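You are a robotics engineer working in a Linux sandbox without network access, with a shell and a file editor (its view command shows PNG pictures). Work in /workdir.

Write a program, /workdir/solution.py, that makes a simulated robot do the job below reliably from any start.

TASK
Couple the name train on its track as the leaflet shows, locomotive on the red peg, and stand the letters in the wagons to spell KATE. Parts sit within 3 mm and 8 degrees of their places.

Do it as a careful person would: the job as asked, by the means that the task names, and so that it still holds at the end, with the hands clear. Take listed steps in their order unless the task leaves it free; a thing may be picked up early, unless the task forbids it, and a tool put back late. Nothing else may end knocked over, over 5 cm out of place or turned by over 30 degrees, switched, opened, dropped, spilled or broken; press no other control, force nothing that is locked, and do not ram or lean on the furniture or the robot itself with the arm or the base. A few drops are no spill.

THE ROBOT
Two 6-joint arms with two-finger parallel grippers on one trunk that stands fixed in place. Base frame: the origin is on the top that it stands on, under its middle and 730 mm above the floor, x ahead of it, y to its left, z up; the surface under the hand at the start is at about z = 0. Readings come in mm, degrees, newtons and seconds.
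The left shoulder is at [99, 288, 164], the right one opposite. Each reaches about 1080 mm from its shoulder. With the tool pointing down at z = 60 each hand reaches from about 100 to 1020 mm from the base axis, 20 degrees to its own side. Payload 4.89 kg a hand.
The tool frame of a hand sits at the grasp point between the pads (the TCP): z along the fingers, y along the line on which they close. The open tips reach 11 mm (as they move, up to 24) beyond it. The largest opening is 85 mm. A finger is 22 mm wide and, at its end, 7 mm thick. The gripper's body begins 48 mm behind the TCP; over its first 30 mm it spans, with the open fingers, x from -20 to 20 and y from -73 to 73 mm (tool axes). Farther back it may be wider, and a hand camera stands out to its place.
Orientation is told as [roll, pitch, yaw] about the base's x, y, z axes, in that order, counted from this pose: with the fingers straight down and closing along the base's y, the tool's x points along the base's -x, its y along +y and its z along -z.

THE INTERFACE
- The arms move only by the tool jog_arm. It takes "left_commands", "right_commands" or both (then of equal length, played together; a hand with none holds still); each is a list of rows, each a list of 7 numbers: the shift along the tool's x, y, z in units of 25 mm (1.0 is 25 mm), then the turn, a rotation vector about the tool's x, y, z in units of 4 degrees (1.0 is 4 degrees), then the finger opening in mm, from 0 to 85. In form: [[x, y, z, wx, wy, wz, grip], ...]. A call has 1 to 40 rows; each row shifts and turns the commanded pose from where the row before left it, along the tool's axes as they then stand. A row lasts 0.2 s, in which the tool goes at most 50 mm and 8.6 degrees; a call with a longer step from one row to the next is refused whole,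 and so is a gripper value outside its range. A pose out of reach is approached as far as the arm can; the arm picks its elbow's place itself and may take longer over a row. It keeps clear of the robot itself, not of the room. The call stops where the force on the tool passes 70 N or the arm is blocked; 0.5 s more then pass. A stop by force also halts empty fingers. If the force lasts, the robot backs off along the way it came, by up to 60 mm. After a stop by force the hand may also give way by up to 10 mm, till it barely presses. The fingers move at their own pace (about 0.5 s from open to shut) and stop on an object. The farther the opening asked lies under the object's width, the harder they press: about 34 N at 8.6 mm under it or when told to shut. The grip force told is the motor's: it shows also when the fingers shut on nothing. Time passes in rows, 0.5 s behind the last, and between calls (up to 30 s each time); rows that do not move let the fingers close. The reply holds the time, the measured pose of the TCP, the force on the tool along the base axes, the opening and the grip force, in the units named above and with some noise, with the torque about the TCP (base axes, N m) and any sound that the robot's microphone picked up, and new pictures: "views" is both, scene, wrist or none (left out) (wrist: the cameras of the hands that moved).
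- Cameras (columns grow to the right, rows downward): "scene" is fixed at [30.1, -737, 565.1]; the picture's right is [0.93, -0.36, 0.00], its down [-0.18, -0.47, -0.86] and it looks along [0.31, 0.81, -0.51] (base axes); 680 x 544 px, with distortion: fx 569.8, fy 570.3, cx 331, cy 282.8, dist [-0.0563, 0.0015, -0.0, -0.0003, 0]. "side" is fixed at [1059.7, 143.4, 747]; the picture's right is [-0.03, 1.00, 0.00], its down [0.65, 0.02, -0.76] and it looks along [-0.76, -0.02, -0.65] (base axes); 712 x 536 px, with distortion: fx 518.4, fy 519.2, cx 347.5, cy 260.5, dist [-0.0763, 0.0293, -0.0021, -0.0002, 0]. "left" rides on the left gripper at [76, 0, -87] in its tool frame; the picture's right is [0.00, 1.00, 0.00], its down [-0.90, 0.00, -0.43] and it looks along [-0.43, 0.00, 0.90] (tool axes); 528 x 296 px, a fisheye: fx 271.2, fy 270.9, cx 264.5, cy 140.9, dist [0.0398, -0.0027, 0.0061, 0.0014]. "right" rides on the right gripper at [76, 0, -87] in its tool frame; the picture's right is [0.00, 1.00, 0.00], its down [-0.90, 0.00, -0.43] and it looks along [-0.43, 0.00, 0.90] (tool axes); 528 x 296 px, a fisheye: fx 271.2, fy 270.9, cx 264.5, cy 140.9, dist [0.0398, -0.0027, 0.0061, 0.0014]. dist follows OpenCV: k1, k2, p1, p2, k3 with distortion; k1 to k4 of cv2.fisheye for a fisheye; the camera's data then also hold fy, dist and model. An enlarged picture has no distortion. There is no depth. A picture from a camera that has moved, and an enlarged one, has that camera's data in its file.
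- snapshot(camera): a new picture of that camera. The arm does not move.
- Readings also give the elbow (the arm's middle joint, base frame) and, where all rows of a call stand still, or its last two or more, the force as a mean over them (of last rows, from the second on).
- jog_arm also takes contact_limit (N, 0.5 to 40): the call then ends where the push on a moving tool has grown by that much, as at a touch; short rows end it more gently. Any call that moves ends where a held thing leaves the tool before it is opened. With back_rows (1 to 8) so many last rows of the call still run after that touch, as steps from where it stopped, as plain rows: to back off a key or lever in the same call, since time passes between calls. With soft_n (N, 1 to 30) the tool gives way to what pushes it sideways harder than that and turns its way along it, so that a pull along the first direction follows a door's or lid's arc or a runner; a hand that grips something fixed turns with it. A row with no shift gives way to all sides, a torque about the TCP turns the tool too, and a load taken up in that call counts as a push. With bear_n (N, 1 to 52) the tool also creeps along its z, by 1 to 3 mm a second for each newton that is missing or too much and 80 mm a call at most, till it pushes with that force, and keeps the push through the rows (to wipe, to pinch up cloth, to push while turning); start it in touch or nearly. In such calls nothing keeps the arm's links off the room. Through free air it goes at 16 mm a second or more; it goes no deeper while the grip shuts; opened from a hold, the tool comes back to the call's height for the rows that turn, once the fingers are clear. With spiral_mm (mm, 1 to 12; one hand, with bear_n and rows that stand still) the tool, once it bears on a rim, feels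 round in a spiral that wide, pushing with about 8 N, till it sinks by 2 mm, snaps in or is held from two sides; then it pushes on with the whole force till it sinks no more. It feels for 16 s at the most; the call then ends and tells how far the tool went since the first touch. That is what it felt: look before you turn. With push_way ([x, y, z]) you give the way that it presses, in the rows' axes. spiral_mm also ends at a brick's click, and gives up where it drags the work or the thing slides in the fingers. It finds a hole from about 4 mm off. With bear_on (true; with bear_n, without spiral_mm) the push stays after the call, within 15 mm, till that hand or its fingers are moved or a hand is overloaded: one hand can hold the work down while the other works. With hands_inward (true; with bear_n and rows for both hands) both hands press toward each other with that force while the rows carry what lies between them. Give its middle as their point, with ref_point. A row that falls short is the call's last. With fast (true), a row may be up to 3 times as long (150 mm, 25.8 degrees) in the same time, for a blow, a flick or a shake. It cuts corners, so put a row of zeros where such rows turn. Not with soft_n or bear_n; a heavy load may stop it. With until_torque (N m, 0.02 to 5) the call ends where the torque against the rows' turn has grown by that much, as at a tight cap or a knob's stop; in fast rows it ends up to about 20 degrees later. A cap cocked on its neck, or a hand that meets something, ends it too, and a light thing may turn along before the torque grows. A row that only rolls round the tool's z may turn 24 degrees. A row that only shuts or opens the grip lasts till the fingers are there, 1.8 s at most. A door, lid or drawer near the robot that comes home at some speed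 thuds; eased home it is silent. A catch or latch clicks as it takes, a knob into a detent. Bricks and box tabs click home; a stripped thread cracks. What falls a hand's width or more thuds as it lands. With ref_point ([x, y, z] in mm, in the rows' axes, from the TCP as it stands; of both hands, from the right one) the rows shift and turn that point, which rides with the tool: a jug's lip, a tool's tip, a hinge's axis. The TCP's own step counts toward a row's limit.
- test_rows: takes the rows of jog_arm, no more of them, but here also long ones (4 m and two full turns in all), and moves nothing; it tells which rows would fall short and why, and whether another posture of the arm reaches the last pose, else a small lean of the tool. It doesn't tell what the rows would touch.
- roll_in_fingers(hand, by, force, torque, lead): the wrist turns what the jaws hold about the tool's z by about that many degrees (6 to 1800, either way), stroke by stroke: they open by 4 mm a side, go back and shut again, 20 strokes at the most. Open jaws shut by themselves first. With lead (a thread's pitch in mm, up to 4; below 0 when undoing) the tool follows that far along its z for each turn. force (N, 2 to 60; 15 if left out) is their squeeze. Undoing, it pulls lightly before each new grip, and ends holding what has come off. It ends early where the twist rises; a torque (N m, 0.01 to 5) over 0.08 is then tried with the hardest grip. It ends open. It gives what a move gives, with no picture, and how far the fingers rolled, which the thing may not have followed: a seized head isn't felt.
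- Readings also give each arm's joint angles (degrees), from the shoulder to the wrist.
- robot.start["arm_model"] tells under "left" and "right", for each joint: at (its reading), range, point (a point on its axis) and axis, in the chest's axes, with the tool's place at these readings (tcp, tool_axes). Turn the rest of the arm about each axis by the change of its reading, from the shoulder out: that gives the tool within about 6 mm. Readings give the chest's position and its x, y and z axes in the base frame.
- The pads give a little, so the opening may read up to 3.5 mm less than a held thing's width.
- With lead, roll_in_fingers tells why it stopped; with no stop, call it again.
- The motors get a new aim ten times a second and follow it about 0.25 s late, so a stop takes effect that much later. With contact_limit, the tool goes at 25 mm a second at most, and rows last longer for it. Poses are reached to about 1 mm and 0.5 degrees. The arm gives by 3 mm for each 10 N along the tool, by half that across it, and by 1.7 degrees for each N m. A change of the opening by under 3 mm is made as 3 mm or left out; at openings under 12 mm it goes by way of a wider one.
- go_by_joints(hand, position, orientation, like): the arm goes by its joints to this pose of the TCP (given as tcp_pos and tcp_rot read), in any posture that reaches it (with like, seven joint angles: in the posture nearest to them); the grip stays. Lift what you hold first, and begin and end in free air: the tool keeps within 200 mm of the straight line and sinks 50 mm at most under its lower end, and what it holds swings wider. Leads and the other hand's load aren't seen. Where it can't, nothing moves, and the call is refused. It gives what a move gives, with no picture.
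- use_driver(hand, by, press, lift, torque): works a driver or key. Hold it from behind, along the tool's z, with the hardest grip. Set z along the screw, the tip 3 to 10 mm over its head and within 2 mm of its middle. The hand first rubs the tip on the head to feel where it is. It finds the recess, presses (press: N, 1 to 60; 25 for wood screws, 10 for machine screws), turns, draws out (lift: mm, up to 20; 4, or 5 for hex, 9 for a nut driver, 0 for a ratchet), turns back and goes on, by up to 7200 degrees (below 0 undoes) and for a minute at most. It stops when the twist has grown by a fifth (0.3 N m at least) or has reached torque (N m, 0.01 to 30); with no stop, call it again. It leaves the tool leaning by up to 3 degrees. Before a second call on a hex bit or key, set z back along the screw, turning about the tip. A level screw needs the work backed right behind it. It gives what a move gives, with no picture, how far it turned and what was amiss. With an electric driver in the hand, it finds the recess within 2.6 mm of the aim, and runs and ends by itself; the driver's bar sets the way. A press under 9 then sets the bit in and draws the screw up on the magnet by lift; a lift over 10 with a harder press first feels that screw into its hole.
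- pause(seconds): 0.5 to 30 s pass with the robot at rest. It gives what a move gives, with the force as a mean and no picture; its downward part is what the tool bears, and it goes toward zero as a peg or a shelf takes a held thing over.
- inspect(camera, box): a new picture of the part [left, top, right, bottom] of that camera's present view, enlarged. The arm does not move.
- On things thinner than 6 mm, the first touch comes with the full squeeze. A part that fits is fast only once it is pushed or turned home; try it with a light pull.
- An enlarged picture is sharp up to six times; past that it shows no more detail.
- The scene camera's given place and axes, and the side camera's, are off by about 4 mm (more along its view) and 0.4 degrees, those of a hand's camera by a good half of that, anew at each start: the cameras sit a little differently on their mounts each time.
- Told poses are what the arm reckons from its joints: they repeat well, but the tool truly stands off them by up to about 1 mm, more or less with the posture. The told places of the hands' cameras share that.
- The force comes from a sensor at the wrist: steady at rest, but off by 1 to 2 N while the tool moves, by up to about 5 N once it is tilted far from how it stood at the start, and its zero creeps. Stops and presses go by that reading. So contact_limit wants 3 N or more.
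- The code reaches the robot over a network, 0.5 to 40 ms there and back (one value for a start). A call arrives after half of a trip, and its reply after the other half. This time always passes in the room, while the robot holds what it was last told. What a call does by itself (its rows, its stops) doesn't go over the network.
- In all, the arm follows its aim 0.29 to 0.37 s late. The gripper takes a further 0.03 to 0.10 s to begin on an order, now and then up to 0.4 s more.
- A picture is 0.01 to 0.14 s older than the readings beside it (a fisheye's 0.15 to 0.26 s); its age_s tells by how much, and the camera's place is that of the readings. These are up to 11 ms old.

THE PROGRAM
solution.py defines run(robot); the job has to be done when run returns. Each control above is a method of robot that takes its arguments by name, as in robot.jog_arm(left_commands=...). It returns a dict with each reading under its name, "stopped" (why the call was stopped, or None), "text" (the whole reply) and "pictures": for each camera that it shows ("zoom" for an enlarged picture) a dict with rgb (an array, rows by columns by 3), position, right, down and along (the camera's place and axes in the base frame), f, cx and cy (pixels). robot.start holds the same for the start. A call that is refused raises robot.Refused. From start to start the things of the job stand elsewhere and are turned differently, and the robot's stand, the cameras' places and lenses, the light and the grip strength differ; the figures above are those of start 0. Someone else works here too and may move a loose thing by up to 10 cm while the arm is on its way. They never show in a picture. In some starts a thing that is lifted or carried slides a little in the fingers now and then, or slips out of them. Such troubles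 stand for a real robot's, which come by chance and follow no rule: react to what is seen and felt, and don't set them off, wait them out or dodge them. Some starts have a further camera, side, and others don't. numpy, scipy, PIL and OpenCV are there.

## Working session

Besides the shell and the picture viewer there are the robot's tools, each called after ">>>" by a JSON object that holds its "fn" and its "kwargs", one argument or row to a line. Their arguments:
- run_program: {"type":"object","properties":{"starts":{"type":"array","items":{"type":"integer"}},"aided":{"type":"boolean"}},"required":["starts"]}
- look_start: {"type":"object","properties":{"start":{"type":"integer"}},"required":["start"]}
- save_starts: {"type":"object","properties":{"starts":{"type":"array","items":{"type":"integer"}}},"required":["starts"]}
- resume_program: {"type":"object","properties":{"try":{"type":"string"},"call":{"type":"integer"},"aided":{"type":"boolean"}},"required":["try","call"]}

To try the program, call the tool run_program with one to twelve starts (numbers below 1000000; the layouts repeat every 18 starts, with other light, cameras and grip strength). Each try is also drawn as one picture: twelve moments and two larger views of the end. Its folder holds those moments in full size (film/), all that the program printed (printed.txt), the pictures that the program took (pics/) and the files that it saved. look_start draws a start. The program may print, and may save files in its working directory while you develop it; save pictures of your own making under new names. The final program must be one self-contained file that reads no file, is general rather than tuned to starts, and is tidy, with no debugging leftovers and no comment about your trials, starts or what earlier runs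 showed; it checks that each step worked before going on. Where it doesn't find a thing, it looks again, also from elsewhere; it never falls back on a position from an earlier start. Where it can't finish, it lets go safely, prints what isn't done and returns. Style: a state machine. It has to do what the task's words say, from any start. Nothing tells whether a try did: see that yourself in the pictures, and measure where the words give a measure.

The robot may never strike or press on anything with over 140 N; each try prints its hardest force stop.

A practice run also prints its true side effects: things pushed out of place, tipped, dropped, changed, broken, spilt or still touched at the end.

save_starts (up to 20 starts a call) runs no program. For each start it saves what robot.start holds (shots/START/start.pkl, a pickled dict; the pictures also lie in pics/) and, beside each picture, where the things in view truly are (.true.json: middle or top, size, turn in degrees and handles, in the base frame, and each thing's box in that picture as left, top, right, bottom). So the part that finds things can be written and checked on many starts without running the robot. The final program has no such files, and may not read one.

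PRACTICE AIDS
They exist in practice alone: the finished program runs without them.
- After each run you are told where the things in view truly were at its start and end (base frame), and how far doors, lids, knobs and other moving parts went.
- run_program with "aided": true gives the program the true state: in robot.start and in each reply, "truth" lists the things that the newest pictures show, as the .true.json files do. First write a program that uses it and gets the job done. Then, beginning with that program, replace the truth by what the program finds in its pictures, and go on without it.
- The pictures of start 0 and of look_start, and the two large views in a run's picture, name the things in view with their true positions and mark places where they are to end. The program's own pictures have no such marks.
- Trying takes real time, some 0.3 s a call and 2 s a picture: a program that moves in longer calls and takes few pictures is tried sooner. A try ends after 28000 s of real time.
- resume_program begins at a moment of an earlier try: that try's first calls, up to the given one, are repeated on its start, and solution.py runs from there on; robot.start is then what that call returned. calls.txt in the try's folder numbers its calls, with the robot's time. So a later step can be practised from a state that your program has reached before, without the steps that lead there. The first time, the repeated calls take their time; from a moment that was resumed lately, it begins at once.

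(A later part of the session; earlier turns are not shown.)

```bash
cd /workdir && cat src/c_vision.py
```

```text
# ------------------------------------------------------------------------------------ vision
# A spread is the covariance of a twist about a thing's landmark: mm along, then degrees about, the base axes.

SLANTS = 12
GOOD_ENOUGH, PLAIN = 0.36, 0.42


def spread_of(slack, axes=np.eye(3)):
    """The spread of a pose that may be off by so much along and about these axes."""
    both = np.kron(np.eye(2), axes)
    return both @ np.diag(np.square(slack, dtype=float)) @ both.T


LOOSE = spread_of([20, 20, 8, 15, 15, 20])
LEVEL = spread_of([20, 20, 2, 0.3, 0.3, 10])
ARM_ERROR = spread_of([0.4, 0.4, 0.4, 0.1, 0.1, 0.1])


def ramp(values, low, high):
    return np.clip((values - low) / (high - low), 0, 1)


def blur(image, sigma):
    return cv2.GaussianBlur(image, (0, 0), sigma, borderType=cv2.BORDER_REPLICATE)


def firmness(normals, lengths):
    """How much edge there is, with edges of a rare direction counting for more."""
    return np.sqrt(abs(np.linalg.det(normals.T * lengths @ normals + 0.03 * lengths.sum() * np.eye(2))))


@functools.cache
def resting_poses(kind):
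    """Poses on the table, turned all round: on each of its rests, and a loose part also any other way up."""
    shape = SHAPES[kind]
    attitudes = [swing(up, Z) for up in shape.rests]
    for tilt, way in itertools.product(range(0, 180, 4), range(0, 360, 5)) if kind != 'track' else ():
        attitude = turn(Y, tilt) @ turn(Z, way)
        if (np.array(attitudes)[:, 2] @ attitude[2]).max() < np.cos(np.radians(17)):
            attitudes.append(attitude)
    turns = [turn(Z, yaw) for yaw in range(0, 360, 2 if kind == 'track' else 12)]
    return np.array([shape.lying((0, 0), yaw @ attitude) for attitude in attitudes for yaw in turns])


class View:
    """One picture, with the pose of its camera and the things that may hide others in it."""

    def __init__(self, picture, camera, blockers=()):
        self.camera, self.eye, self.blockers = camera, camera[:3, 3], list(blockers)
        self.focus, self.centre = picture['f'], np.array([picture['cx'], picture['cy']])
        self.image = blur(picture['rgb'].astype(np.float32), 0.8)
        self.size = np.array(self.image.shape[1::-1])
        self.brightness = blur(self.image.mean(2), 8) + 30
        self.paints = self.paint_maps()
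        self.glare = ramp(np.median(self.image, axis=2), 225, 250)

    def paint_maps(self):
        """For each paint, how much each pixel looks like it, with the light's own colour taken out."""
        pixels = self.image[::4, ::4].reshape(-1, 3) + 1
        paleness = pixels.min(1) / pixels.max(1)
        greys = pixels[paleness >= np.percentile(paleness, 65)]
        balanced = blur(self.image, 0.8) / np.median(greys / greys.mean(1, keepdims=True), axis=0)
        hue, saturation, value = cv2.split(cv2.cvtColor(balanced, cv2.COLOR_RGB2HSV))
        around = cv2.blur(value, (121, 121)) + 1
        maps = [ramp(saturation, 0.4, 0.25) * ramp(value / around, 0.5, 1.1),
                ramp(saturation, 0.6, 0.4) * ramp(value / np.maximum(around, value.mean()), 0.85, 0.55),
                ramp(saturation, 0.5, 0.35) * ramp(value / value.mean(), 1.1, 0.95)]
        for shades in COLOURS.values():
            likenesses = [ramp(np.abs((hue - middle + 180) % 360 - 180), 1.3 * spread, 0.7 * spread)
                          * ramp(saturation, least - 0.07, least + 0.04) for middle, spread, least in shades]
            maps.append(np.max(likenesses, axis=0) * ramp(value, 10, 25))
        return np.array(maps, np.float32)

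    def project(self, points):
        local = apply(inverse(self.camera), points)
        return self.focus * local[..., :2] / np.maximum(local[..., 2:], 1) + self.centre

    def point_at(self, pixel, height):
        ray = self.camera[:3, :3] @ np.r_[(pixel - self.centre) / self.focus, 1]
        return self.eye + ray * (height - self.eye[2]) / min(ray[2], -0.05)

    def scale_at(self, point):
        """Pixels to the mm."""
        return self.focus / max((point - self.eye) @ self.camera[:3, 2], 1)

    def shows(self, points, but=None):
        pixels = self.project(points)
        shown = ((pixels > 3) & (pixels < self.size - 4)).all(1)
        for blocker in self.blockers:
            if blocker is not but and shown.any():
                shown[shown] = ~blocker.hides(points[shown], self.eye)
        return shown

    def sample(self, image, pixels):
        return cv2.remap(image, pixels.astype(np.float32), None, cv2.INTER_LINEAR, borderMode=cv2.BORDER_REPLICATE)

    def spots(self, kind):
        """Pixels at which the picture has the colours of such a thing, the likeliest first."""
        shape = SHAPES[kind]
        scale = self.scale_at(self.point_at(self.size / 2, shape.landmark[2]))
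        if kind == 'wagon':
            grey = self.image.min(2)
            relief = ramp(np.abs(blur(grey, scale) - blur(grey, 3 * scale)) / self.brightness, 0.02, 0.12)
            evidence, least = blur(relief * self.paints[:2].max(0), 11 * scale), 0.15
        else:
            paint = {'locomotive': 'blue', 'track': 'red', **LETTER_PAINTS}[kind]
            evidence, least = blur(self.paints[PAINTS.index(paint)], min(0.22 * shape.radius, 9) * scale), 0.12
        window = np.ones((int(30 * scale) | 1,) * 2, np.uint8)
        peaks = np.argwhere((evidence > least) & (evidence == cv2.dilate(evidence, window)))
        return [peak[::-1] for peak in sorted(peaks, key=lambda peak: -evidence[tuple(peak)])[:10]]

    def poses_at(self, kind, pixel):
        """The poses in which such a thing would show at this pixel; a letter may also lie on top of the train."""
        shape, poses = SHAPES[kind], resting_poses(kind).copy()
        floors = [0] if kind == 'track' else [BOARD_HEIGHT / 2] + [TRAIN_HEIGHT] * (kind in LETTER_PAINTS)
        for floor in floors:
            if self.shows(self.point_at(pixel, floor + shape.landmark[2])[None])[0]:
                landmarks = poses[:, :3] @ np.r_[shape.landmark, 1]
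                poses[:, :3, 3] += self.point_at(pixel, floor + landmarks[:, 2:]) - landmarks
                return poses
        return []

    def layers(self, corner, pitch, count):
        """A square cut from the picture: where it has edges of each slant, then each paint."""
        grid = corner + pitch * np.stack(np.meshgrid(np.arange(count), np.arange(count)), axis=-1)
        patch = self.sample(blur(self.image, 0.4 * pitch), grid) / self.sample(self.brightness, grid)[..., None]
        down, right = np.gradient(patch, axis=(0, 1))
        xx, yy, xy = (right * right).sum(2), (down * down).sum(2), (right * down).sum(2)
        strength, slant = ramp(np.sqrt(xx + yy), 0.02, 0.14) ** 0.7, np.arctan2(2 * xy, xx - yy)
        edges = [strength * ramp(np.cos(slant - 2 * np.pi * i / SLANTS), 0.3, 0.9) for i in range(SLANTS)]
        edges = [blur(cv2.dilate(layer.astype(np.float32), np.ones((2, 2))), 0.8) for layer in edges]
        layers = np.array(edges + [self.sample(paint, grid) for paint in self.paints])
        layers[:, ((grid < 0) | (grid > self.size - 1)).any(2)] = 0.3
        return (255 * layers).astype(np.uint8)

    def match(self, shape, poses, radius, count):
        """The few poses whose sketch suits the picture best when slid over the table by up to radius."""
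        rotations, origins = np.asarray(poses)[:, :3, :3], np.asarray(poses)[:, :3, 3]
        places = rotations @ shape.landmark + origins
        scale = self.scale_at(places.mean(0))
        pitch = max(1.0, scale * shape.extent / 32)
        slide = int(radius * scale / pitch) + 1
        half = int((1.4 * shape.extent + np.ptp(places, axis=0).max() / 2) * scale / pitch) + slide
        corner = self.project(places.mean(0)) - half * pitch
        windows = sliding_window_view(self.layers(corner, pitch, 2 * half + 1), (2 * slide + 1,) * 2, axis=(1, 2))

        directions = unit(np.einsum('nij,ni->nj', rotations, self.eye - places))
        edges, skin = map(np.array, zip(*(shape.sketch_from(tuple(key)) for key in np.round(4 * directions))))
        points = np.hstack([shape.edges[edges], shape.skin[skin], shape.edges[edges] + shape.tangents[edges]])
        pixels, ahead = np.split(self.project(points @ rotations.swapaxes(1, 2) + origins[:, None]), [-edges.shape[1]], axis=1)
        along = ahead - pixels[:, :edges.shape[1]]
        slants = np.round(np.arctan2(along[..., 0], -along[..., 1]) * SLANTS / np.pi).astype(int) % SLANTS
        layers = np.hstack([slants, SLANTS + shape.paints[skin]])
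        cells = np.clip(np.round((pixels - corner) / pitch).astype(int) - slide, 0, windows.shape[1] - 1)
        scores = np.array([windows[layer, cell[:, 1], cell[:, 0]].sum(0, dtype=np.uint16).ravel() for layer, cell in zip(layers, cells)])
        centred = pixels - pixels.mean(1, keepdims=True)
        areas = np.linalg.det(centred.swapaxes(1, 2) @ centred)

        chosen = []
        for i in np.argsort(-(scores.max(1) * areas ** 0.05)):
            slid = (np.array(divmod(scores[i].argmax(), 2 * slide + 1)[::-1]) - slide) * pitch
            p = shifted(poses[i], self.point_at(self.project(places[i]) + slid, places[i, 2]) - places[i])
            if not any(within(p, other, shape.extent / 8, 700 / shape.radius) for other in chosen):
                chosen.append(p)
            if len(chosen) == count:
                break
        return chosen

    def edge_offsets(self, pixels, normals, reach):
        """How far along each normal the nearest good edge lies, and how plain it is."""
        steps = np.arange(-reach - 2, reach + 3)
        lines = pixels[:, None] + steps[:, None] * normals[:, None]
        aside = normals[:, None, ::-1] * (1, -1)
        first, second = self.sample(self.image, lines + aside), self.sample(self.image, lines - aside)
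        across = np.linalg.norm((first + second)[:, 2:] - (first + second)[:, :-2], axis=2) / 2
        along = np.linalg.norm(first - second, axis=2)[:, 2:-2]
        before, here, after = across[:, :-2], across[:, 1:-1], across[:, 2:]
        plain = ramp(here / self.sample(self.brightness, pixels[:, None]), 0.025, 0.12) * ramp(along / (here + 1e-3), 0.6, 0.3)
        plain *= (here >= before) & (here > after)
        best = np.arange(len(pixels)), (plain * np.exp(-(steps[2:-2] / reach) ** 2)).argmax(1)
        bend = np.minimum(before[best] - 2 * here[best] + after[best], -1e-3)
        return steps[2:-2][best[1]] + np.clip(0.5 * (before[best] - after[best]) / bend, -1, 1), plain[best]

    def edge_terms(self, thing, edges):
        """Of edge points: their pixels and normals, how a twist moves them, and the length they stand for."""
        points = apply(thing.pose, thing.shape.edges[edges])
        pixels = self.project(points)
        along = self.project(points + thing.shape.tangents[edges] @ thing.pose[:3, :3].T) - pixels
        normals = unit(along[:, ::-1] * (1, -1))
        local = apply(inverse(self.camera), points)
        slopes = np.column_stack([normals, -(normals * local[:, :2]).sum(1) / local[:, 2]]) * self.focus / local[:, 2:]
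        slopes = slopes @ self.camera[:3, :3].T
        lengths = thing.shape.weights[edges] * np.linalg.norm(along, axis=1) * local[:, 2] / self.focus
        return pixels, normals, np.hstack([slopes, np.radians(np.cross(points - thing.landmark, slopes))]), lengths

    def draw_on(self, thing, edges, reaches, start, spread):
        """Moves the thing so that these edges meet those of the picture; tells what share of them do."""
        stiffness = inverse(spread)
        for reach in reaches:
            pixels, normals, slopes, lengths = self.edge_terms(thing, edges)
            offsets, plain = self.edge_offsets(pixels, normals, reach)
            weights = lengths * plain / (1 + (3 * offsets / reach) ** 2) / reach ** 2
            # Blur makes a thing seem a little larger or smaller, so that is given a term of its own.
            slopes = np.column_stack([slopes, slopes[:, :3] @ (thing.landmark - self.eye)])
            information = slopes.T @ (weights[:, None] * slopes) + block_diag(stiffness, 0.006 ** -2)
            pull = slopes.T @ (weights * offsets) - np.append(stiffness @ offset_of(thing.pose, start, thing.landmark), 0)
            thing.pose = nudged(thing.pose, np.linalg.solve(information, pull)[:6], thing.landmark)
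        thing.spread = inverse(information)[:6, :6]
        return firmness(normals, lengths * plain * np.exp(-(offsets / 1.3) ** 2)) / (firmness(normals, lengths) + 0.1)

    def widest_reach(self, thing):
        return int(np.clip(0.1 * min(thing.shape.extent, 120) * self.scale_at(thing.landmark), 5, 16))

    def fit(self, known, spread, start=None):
        """The thing as this picture shows it, given that it lies within the spread of the start pose."""
        start = known.pose if start is None else start
        thing = Thing(known.kind, start)
        widest = min(self.widest_reach(thing), 3 + int(2.5 * np.sqrt(spread.diagonal()[:3].max()) * self.scale_at(thing.landmark)))
        for reaches in ((widest, widest, widest * 2 // 3 + 1, widest // 2 + 2), (4, 3, 3, 3)):
            edges = thing.shape.edges_from(apply(inverse(thing.pose), self.eye))
            shown = self.shows(apply(thing.pose, thing.shape.edges[edges]), but=known)
            if shown.sum() < 25:
                return thing
            met = self.draw_on(thing, edges[shown], reaches, start, spread)
        thing.shown = shown.mean()
        thing.merit = met * self.likeness(thing, known)
        return thing

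    def likeness(self, thing, known):
        """How well the picture has the thing's paints (or glare) on it, and not its colour around it."""
        shape = thing.shape
        skin = shape.sketch_from(tuple(np.round(4 * unit((self.eye - thing.landmark) @ thing.pose[:3, :3]))))[1]
        points = apply(thing.pose, shape.skin[skin])
        shown = self.shows(points, but=known)
        if not shown.any():
            return 1.0
        columns, rows = self.project(points[shown]).round().astype(int).T
        painted = np.maximum(self.paints[shape.paints[skin][shown], rows, columns], 0.7 * self.glare[rows, columns]).mean()
        if thing.kind not in LETTER_PAINTS:
            return ramp(painted, 0.1, 0.6)
        covered = np.zeros(self.size[::-1], np.uint8)
        for solid in shape.solids:
            outline = self.project(apply(thing.pose, solid.hulls[0].points)).round().astype(np.int32)
            cv2.fillConvexPoly(covered, cv2.convexHull(outline), 1)
        outside = cv2.distanceTransform(1 - covered, cv2.DIST_L2, 3)
        colour = self.paints[shape.paints[0]]
        spilt = colour[(outside > 2) & (outside < 12 * self.scale_at(thing.middle))].sum()
        return ramp(painted, 0.1, 0.7) * (1 - spilt / (spilt + painted * covered.sum() + 1)) ** 2

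    def find(self, known, poses, radius, spread, count=8):
        """The thing as best fitted near any of these poses."""
        trials = []
        for start in self.match(known.shape, poses, radius, count):
            thing = Thing(known.kind, start)
            edges = thing.shape.sketch_from(tuple(np.round(4 * unit((self.eye - thing.landmark) @ start[:3, :3]))))[0]
            widest = self.widest_reach(thing)
            trials.append((self.draw_on(thing, edges, (widest, widest // 2 + 2, 4, 3), start, spread / 2), thing.pose))
        trials.sort(key=lambda trial: -trial[0])
        fits = [self.fit(known, spread, p) for met, p in trials[:4] if met >= 0.7 * trials[0][0]]
        return max(fits, key=lambda thing: thing.merit * min(1, thing.shown + 0.3))

    def discover(self, kind):
        """All things of this kind that show."""
        spread, radius, least = (LEVEL, 12, 0.15) if kind == 'track' else (LOOSE, 22, 0.6 if kind in HITCH else 0.4)
        starts = (self.poses_at(kind, pixel) for pixel in self.spots(kind))
        things = [self.find(Thing(kind, None), poses, radius, spread) for poses in starts if len(poses)]
        found = []
        for thing in (thing for thing in things if thing.merit > 0.7 * GOOD_ENOUGH):
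            fits = [thing] + [self.fit(thing, spread / 4, thing.half_turned(axis)) for axis in (X, Y, Z) if kind != 'track']
            for fit in fits:
                fit.merit *= min(1, fit.shown + 0.7 - least) * (fit.shown > least)
            found.append(best_of(fits))
        return [thing for thing in found if thing.merit > GOOD_ENOUGH]

    def clutter(self, spots, radius):
        """For each of these spots on the table that shows, how strong the edges are round it."""
        steps = np.arange(-radius, radius + 1, 1.5)
        square = box(steps, steps, (BOARD_HEIGHT / 2,)).reshape(len(steps), -1, 3)
        grey, strengths = np.log(self.image.mean(2) + 10), {}
        for spot in spots:
            points = square + (*spot, 0)
            if self.shows(points[::12, ::12].reshape(-1, 3)).all():
                patch = blur(self.sample(grey, self.project(points)), 1.0)
                strengths[spot] = np.percentile(np.hypot(*np.gradient(patch)), 99)
        return strengths
```

```bash
cd /workdir && cat src/d_arm.py
```

```text
# -------------------------------------------------------------------------------------- arms

DOWN = np.diag([-1.0, 1.0, -1.0])
WIDE_OPEN = 85.0
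LONGEST_ROW = (46.0, 8.2)


def finger_reach(width):
    """How far the finger tips stand beyond the TCP at this opening."""
    return np.sqrt(57.15 ** 2 - (width / 2 - 5) ** 2) - 32.3


def hand_body(width):
    """The gripper in its tool frame, for what it hides from its own camera."""
    inner, tip = width / 2, finger_reach(width)
    solids = [Solid(None, box((-38, 38), (-45, 45), (-150, -75))), Solid(None, box((-20, 20), (-35, 35), (-75, -48)))]
    for side in (-1, 1):
        joint = box((-15, 15), (inner + 2, inner + 28), (tip - 34,))
        pieces = (box((-11.5, 11.5), (inner, inner + 8), (tip - 39, tip + 0.7)),
                  np.vstack([box((-8, 8), (inner + 7, inner + 15), (tip - 4,)), joint]),
                  np.vstack([box((-20, 20), (5, 73), (-70,)), joint]))
        solids += [Solid(None, piece * (1, side, 1)) for piece in pieces]
    return Body(solids)


@functools.cache
def finger_balls(width):
    """Balls that fill the two fingers, in the tool frame."""
    inner, tip = width / 2, finger_reach(width)
    finger = np.vstack([beads((-8, inner + 3.5, tip - back), (8, inner + 3.5, tip - back), 3.5, 4) for back in (3.3, 10, 18, 28)]
                       + [beads((-3, inner + 10, tip - back), (3, inner + 10, tip - back), radius, 2)
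                          for back, radius in ((10, 5), (20, 7))]
                       + [beads((0, inner + 14, tip - 36), (0, inner / 3 + 38, -52), 16, 3)])
    return np.vstack([finger, finger * (1, -1, 1, 1)])


PALM_BALLS = np.vstack([beads((0, -45, -66), (0, 45, -66), 22, 5), beads((0, 0, -102), (0, 0, -135), 42, 2),
                        beads((-40, -8, -92), (-40, 8, -92), 18, 2), beads((-40, 0, -110), (60, 0, -110), 20, 2),
                        beads((83, -8, -99), (83, 8, -99), 21, 2)])


@dataclass
class Posture:
    """An arm at one tool pose: the balls that fill its fixed end, its forearm and its wrist."""
    root: np.ndarray
    forearm: np.ndarray
    wrist: np.ndarray
    stretch: float


@dataclass
class Screen:
    """Balls that stand in the way of sight."""
    balls: np.ndarray

    def hides(self, points, eye):
        offsets = self.balls[:, :3] - eye
        along = (unit(points - eye) @ offsets.T).clip(0, np.linalg.norm(points - eye, axis=1, keepdims=True))
        nearest = unit(points - eye)[:, None] * along[..., None]
        return (np.linalg.norm(nearest - offsets, axis=2) < self.balls[:, 3]).any(1)


class Linkage:
    """The geometry of one arm, in the elbow-up posture that it starts in."""

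    def __init__(self, start, side):
        model = start['arm_model'][side]
        foot, shoulder, _, elbow, bend, twist, _ = np.array(model['point']) + start['chest position']
        inward = unit(shoulder - foot)
        wrist = np.array(model['point'][6]) + start['chest position']
        tcp = np.array(model['tcp']) + start['chest position']
        self.sign = 1 if side == 'left' else -1
        self.foot = foot
        self.shoulder_offset = (shoulder - foot) @ inward
        self.wrist_offset = (twist - foot) @ inward
        self.upper = np.linalg.norm(np.cross(elbow - shoulder, inward))
        self.lower = np.linalg.norm(np.cross(bend - elbow, inward))
        self.knuckle = (wrist - twist) @ unit(model['axis'][5]) * self.sign
        self.tool = (tcp - twist) @ np.array(model['tool_axes'][2])

    def axes(self, wrist, pointing):
        """The arm's forward and inward directions and the axis of its fifth joint."""
        x, y = (wrist - self.foot)[:2]
        heading = np.arctan2(y, x) + self.sign * np.arcsin(min(1, self.wrist_offset / np.hypot(x, y)))
        forward = np.array([np.cos(heading), np.sin(heading), 0])
        right = np.array([forward[1], -forward[0], 0])
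        return forward, self.sign * right, unit(np.cross(right, pointing))

    def coordinates(self, tool):
        """A tool pose as the wrist's bearing, radius and height, the pointing direction and the spin."""
        wrist = tool[:3, 3] - self.tool * tool[:3, 2]
        fifth = self.axes(wrist, tool[:3, 2])[2]
        x, y = (wrist - self.foot)[:2]
        spin = np.arctan2(-fifth @ tool[:3, 1], -fifth @ tool[:3, 0])
        return np.r_[np.arctan2(y, x), np.hypot(x, y), wrist[2], tool[:3, 2], spin]

    def tool_pose(self, coordinates):
        bearing, radius, height, *pointing, spin = coordinates
        pointing = unit(pointing)
        wrist = np.r_[self.foot[:2] + radius * np.array([np.cos(bearing), np.sin(bearing)]), height]
        fifth = self.axes(wrist, pointing)[2]
        x = np.sin(spin) * np.cross(pointing, fifth) - np.cos(spin) * fifth
        return pose(wrist + self.tool * pointing, np.c_[x, np.cross(pointing, x), pointing])

    def posture(self, tool):
        """The Posture for a tool pose, or None where the joints do not reach it."""
        pointing = tool[:3, 2]
        wrist = tool[:3, 3] - self.tool * pointing
        forward, inward, fifth = self.axes(wrist, pointing)
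        twist = wrist - self.knuckle * fifth
        bend = twist - self.wrist_offset * inward
        out, up = (bend - self.foot) @ forward, bend[2] - self.foot[2]
        span = np.hypot(out, up)
        if (not 140 < span < self.upper + self.lower - 14 or (wrist - self.foot) @ forward < 60
                or abs(pointing @ inward) > 0.93 or fifth @ tool[:3, 0] > np.cos(np.radians(9))):
            return None
        rise = np.arctan2(up, out) + np.arccos((self.upper ** 2 + span ** 2 - self.lower ** 2) / (2 * self.upper * span))
        elbow = self.foot + self.upper * (np.cos(rise) * forward + np.sin(rise) * Z)
        side = self.shoulder_offset * inward
        root = [beads(self.foot * (1, 1, 0.1), self.foot * (1, 1, 0.4), 72, 2), beads(self.foot * (1, 1, 0.7), self.foot * (1, 1, 1.1), 62, 2),
                beads(self.foot + side / 2, self.foot + side, 64, 2), beads(self.foot + side, elbow + side, 54, 9)]
        stub = bend + 30 * unit(bend - elbow)
        forearm = [beads(elbow + side, elbow, 60, 3), beads(elbow, stub, 42, 11), beads(stub + 30 * inward, bend, 42, 2)]
        wrists = [beads(bend - 15 * inward, twist, 42, 4), beads(twist - 15 * fifth, wrist, 42, 3),
                  beads(wrist - 15 * pointing, wrist + 80 * pointing, 42, 3)]
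        return Posture(np.vstack(root), np.vstack(forearm), np.vstack(wrists), span / (self.upper + self.lower))

    def effort(self, start, end):
        """About how many rows the way from start to end takes."""
        change = np.abs(self.coordinates(end) - self.coordinates(start))
        return max(gap(start, end)[0] / LONGEST_ROW[0], np.degrees(change[[0, 3, 4, 5, 6]].sum()) / LONGEST_ROW[1])

    def route(self, start, end):
        """Tool poses from start to end that swing round the arm's foot and keep the last joint in range."""
        stations = np.linspace(self.coordinates(start), self.coordinates(end), int(4 * self.effort(start, end)) + 2)
        poses = [start, *map(self.tool_pose, stations[1:-1]), end]
        poses = [p for a, b in itertools.pairwise(poses) for p in line(a, b)]
        kept = [start]
        for here, following in itertools.pairwise(poses):
            if not within(kept[-1], following, *LONGEST_ROW):
                kept.append(here)
        return kept[1:] + [end]


def carried(p, balls):
    return np.c_[apply(p, balls[:, :3]), balls[:, 3]]


def room_between(a, b):
    return (cdist(a[:, :3], b[:, :3]) - a[:, 3:] - b[:, 3]).min()


def line(start, end, step=35.0):
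    """Poses along the straight way from start to end, at most step mm and one row's turn apart."""
    twist = to_twist(inverse(start) @ end)
    count = int(max(np.linalg.norm(twist[:3]) / step, np.linalg.norm(twist[3:]) / LONGEST_ROW[1])) + 1
    return [start @ from_twist(twist * (i + 1) / count) for i in range(count)]


def backed(tool, distance):
    return shifted(tool, -distance * tool[:3, 2])


class Mishap(Exception):
    """A step did not go as planned."""


class Hand:
    """One arm with its gripper and its camera; load is the thing it holds, at hold in the tool's frame."""

    def __init__(self, robot, side):
        self.robot, self.side = robot, side
        self.linkage = Linkage(robot.start, side)
        self.load = self.hold = None
        self.opening, self.offset = WIDE_OPEN, np.zeros(3)
        self.read(robot.start)
        self.aim = self.tool
        self.lens = robot.start['pictures'][side]
        axes = Rotation.from_matrix(np.array([self.lens[name] for name in ('right', 'down', 'along')]).T).as_matrix()
        self.mount = inverse(self.tool) @ pose(self.lens['position'], axes)
        self.rest = pose((125, 150 * self.linkage.sign, 650), turn(Z, -50 * self.linkage.sign) @ DOWN)
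        self.halfway = pose((310, 60 * self.linkage.sign, 240), DOWN)
        self.balls_at_rest = self.balls(self.rest)

    def read(self, reply):
        rotation = Rotation.from_euler('xyz', reply[self.side + '_tcp_rot'], degrees=True).as_matrix()
        self.tool = pose(reply[self.side + '_tcp_pos'] + self.offset, rotation @ DOWN)
        self.time = reply['time_s']
        self.width = float(np.clip(reply[self.side + '_gripper_width'], 0, WIDE_OPEN))
        if self.load:
            self.load.pose = self.tool @ self.hold

    def rows(self, path):
        twists = [to_twist(inverse(a) @ b) for a, b in zip([self.aim, *path], path)]
        return {self.side + '_commands': [[*map(float, twist / np.repeat([25, 4], 3)), float(self.opening)] for twist in twists]}

    def reaches(self, path):
        """Whether the robot says that it can follow this path."""
        try:
            reply = self.robot.test_rows(**self.rows([path[i] for i in np.unique(np.linspace(0, len(path) - 1, 40).astype(int))]))
        except self.robot.Refused:
            return False
        return 'fall short' not in reply['text']

    def follow(self, path, **options):
        """Moves the tool along the path and lets it settle; tells whether it got to the end."""
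        path = [*path, path[-1], path[-1]]
        for first in range(0, len(path), 40):
            stretch = path[first:first + 40]
            reply = self.robot.jog_arm(**self.rows(stretch), **options)
            self.read(reply)
            self.aim = stretch[-1] if within(stretch[-1], self.tool, 0.9, 0.5) and not reply['stopped'] else self.tool
            if reply['stopped'] or not within(stretch[-1], self.tool, 5, 3):
                return False
        return True

    def feel_to(self, goal, step, force=8.0):
        """Goes straight to the goal unless it touches something; tells how far short it ended."""
        self.follow(line(self.aim, goal, step), contact_limit=force)
        return np.linalg.norm(self.tool[:3, 3] - goal[:3, 3])

    def grip(self, opening):
        self.opening = opening
        self.read(self.robot.jog_arm(**self.rows([self.aim])))

    def take(self, thing, hold):
        self.load, self.hold, thing.pose = thing, hold, self.tool @ hold

    def balls(self, tool):
        posture = self.linkage.posture(tool)
        balls = [carried(tool, np.vstack([finger_balls(round(self.width)), PALM_BALLS]))]
        return np.vstack(balls + ([posture.root, posture.forearm, posture.wrist] if posture else []))

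    def aiming_at(self, target, direction, distance, over):
        """The tool pose from which the camera looks this way at the target; over turns the hand about."""
        right = unit(np.cross(Z, direction)) * (1 if over else -1)
        camera = pose(target - distance * direction, np.c_[right, np.cross(direction, right), direction])
        return camera @ pose(rotation=turn(X, -9)) @ inverse(self.mount)

    def view(self, target, radius, blockers):
        """An enlarged picture of what lies within this radius of the target."""
        local = apply(inverse(self.tool @ self.mount), target)
        size = np.array(self.lens['rgb'].shape[1::-1])
        half = int(np.clip(self.lens['f'] * np.arctan2(radius, np.linalg.norm(local)), 44, size[1] // 2))
        middle = (self.lens['cx'], self.lens['cy']) + self.lens['f'] * np.radians(angle_between(local, Z)) * unit(local[:2])
        middle = np.clip(middle.round(), half, size - half)
        reply = self.robot.inspect(camera=self.side, box=[int(v) for v in (*(middle - half), *(middle + half))])
        own = Thing('hand', self.tool, hand_body(self.width))
        return View(reply['pictures']['zoom'], self.tool @ self.mount, [own, *blockers])

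    def calibrate(self, track, looks):
        """Corrects the camera's mount so that these (camera pose, track as seen) agree; returns the track's pose.

        The arm's readings get an offset by which the red peg stays where it is known, so both arms agree on it.
        """
        def misfits(values):
            twist, place = values[:6], nudged(track.pose, values[6:], track.landmark)
            rows = [twist / np.repeat([2.5, 0.3], 3), np.r_[place[2, 3] / 0.6, place[:2, 2] / 0.002]]
            for camera, seen in looks:
                corrected = camera @ from_twist(twist) @ inverse(camera) @ seen.pose
                scale = np.linalg.cholesky(seen.spread + ARM_ERROR / 2)
                rows.append(np.linalg.solve(scale, offset_of(corrected, place, track.landmark)))
            return np.concatenate(rows)

        values = least_squares(misfits, np.zeros(12), loss='soft_l1', f_scale=2.0).x
        self.mount = self.mount @ from_twist(values[:6])
        found = nudged(track.pose, values[6:], track.landmark)
        shift = np.r_[track.landmark[:2], track.shape.landmark[2]] - apply(found, track.shape.landmark)
        self.offset, self.linkage.foot = self.offset + shift, self.linkage.foot + shift
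        self.aim, self.tool = shifted(self.aim, shift), shifted(self.tool, shift)
        return shifted(found, shift)


@dataclass(eq=False)
class Grasp:
    """A way to hold a part: the tool's pose in the part's frame, the width held, and how ill it is liked."""
    tool: np.ndarray
    width: float
    opening: float
    cost: float

    def likeness(self, other):
        """From 0 to 3: whether both close the same way, come to the same place, and open as wide."""
        same_place = np.exp(-np.linalg.norm((self.tool - other.tool)[:3, 2:] * (30, 1)) / 8)
        return abs(self.tool[:3, 1] @ other.tool[:3, 1]) + same_place + (self.opening == other.opening)


def grasps_at(tip, axis, pointing, width, cost):
    """The fingers close along the axis with their tips at this place, opened wide or narrowly before."""
    tool = pose(tip - finger_reach(width) * pointing, np.c_[np.cross(axis, pointing), axis, pointing])
    return [Grasp(tool, width, min(width + play, WIDE_OPEN), cost + extra) for play, extra in ((22, 0), (11, 1))]


# Each grip: the axis along which the fingers close, the width held, where the tips go, the way they point,
# by how much they may lean from that, and its cost. A part's first grip is the usual one; the others
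# come in aslant, to turn a part that has fallen over.
ASLANT, ANY_LEAN = -Y - Z, (-15, 15, -28, 28)


def letter_grips(top):
    """Grips by a letter's faces, and from its foot to its top, which lies so far to the side."""
    return [(Y, 8, (0, 0, 20), -Z, ANY_LEAN, 0), (Y, 8, (0, 0, 22), -X - Z, (-10, 10), 4),
            (Y, 8, (0, 0, 28), Z - X, (), 5), (Z, 51, (top - 4, 4.5, 25.5), -X - Y, (), 6)]


GRIPS = {
    'wagon': [(Y, 26, (0, 0, 19.5), -Z, (*ANY_LEAN, -40, 40), 0),
              (X, 46, (0, 5, 25.5), ASLANT, (-4, -12), 5), (X, 73.9, (-1, -6.5, 18), Z - Y, (-10, 10), 5)],
    'locomotive': [(Y, 23.2, (-7, 0, 21.5), -Z, (-15, -28), 0),
                   (X, 64.2, (-0.2, -1.5, 32), ASLANT, (-11, 11), 5), (X, 65, (0, -2.5, 45.5), Z - Y, (), 5)],
    'K': letter_grips(9) + [(X, 34, (0, 4.5, 42.5), ASLANT, (), 5)],
    'A': letter_grips(0),
    'T': letter_grips(0) + [(X, 34, (0, 4.5, 39.5), ASLANT, (), 5)],
    'E': letter_grips(0) + [(X, 30, (0, 4.5, 39.5), ASLANT, (), 5)]}


@functools.cache
def grasps_of(kind):
    """A part's grips from either side, with each lean, and with the camera either way."""
    grasps = []
    for axis, width, tip, way, leans, cost in GRIPS[kind]:
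        mirrors = itertools.product(*((1, -1) if share else (1,) for share in way[:2]), (1,))
        for mirror, lean, sense in itertools.product(mirrors, (0, *leans), (1, -1)):
            pointing = turn(axis, lean) @ unit(way) * mirror
            lifted = (tip - 9 * abs(np.sin(np.radians(lean))) * unit(way)) * mirror
            unliked = 0 if cost else 3 * (sense < 0) if kind in HITCH else sense > 0
            grasps += grasps_at(lifted, sense * axis, pointing, width, cost + abs(lean) / 12 + unliked)
    return grasps


@functools.cache
def pinches_of(kind):
    """Grasps all round a part, wherever the pads find seats opposite each other; they take it out of a tight place."""
    shape, grasps = SHAPES[kind], []
    for axis, angle in itertools.product((X, Y, Z), range(0, 360, 15)):
        pointing = turn(axis, angle) @ np.roll(axis, 1)
        frame = np.c_[np.cross(axis, pointing), axis, pointing]
        points = np.vstack([shape.edges, shape.skin]) @ frame
        for across, depth in itertools.product(np.arange(points[:, 0].min(), points[:, 0].max() + 1, 6), (7, 14)):
            strip = points[np.abs(points[:, 0] - across) < 12]
            tip = strip[:, 2].min() + depth
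            between = strip[strip[:, 2] < tip + 1]
            low, high = between[:, 1].min(), between[:, 1].max()
            padded = between[(np.abs(between[:, 0] - across) < 10) & (between[:, 2] < tip - 1)]
            seats = [padded[np.abs(padded[:, 1] - side) < 0.5][:, ::2] for side in (low, high)]
            if (7 < high - low < WIDE_OPEN - 10 and all(map(len, seats)) and cdist(*seats).min() < 0.15 * (high - low)
                    and min(cdist(seat, seat).max() for seat in seats) > 4):
                middle = frame @ (across, (low + high) / 2, tip)
                cost = 10 + np.linalg.norm(middle - shape.middle) / 15 - depth / 7
                grasps += [grasp for sense in (1, -1) for grasp in grasps_at(middle, sense * axis, pointing, round(high - low), cost)]
    return grasps
```

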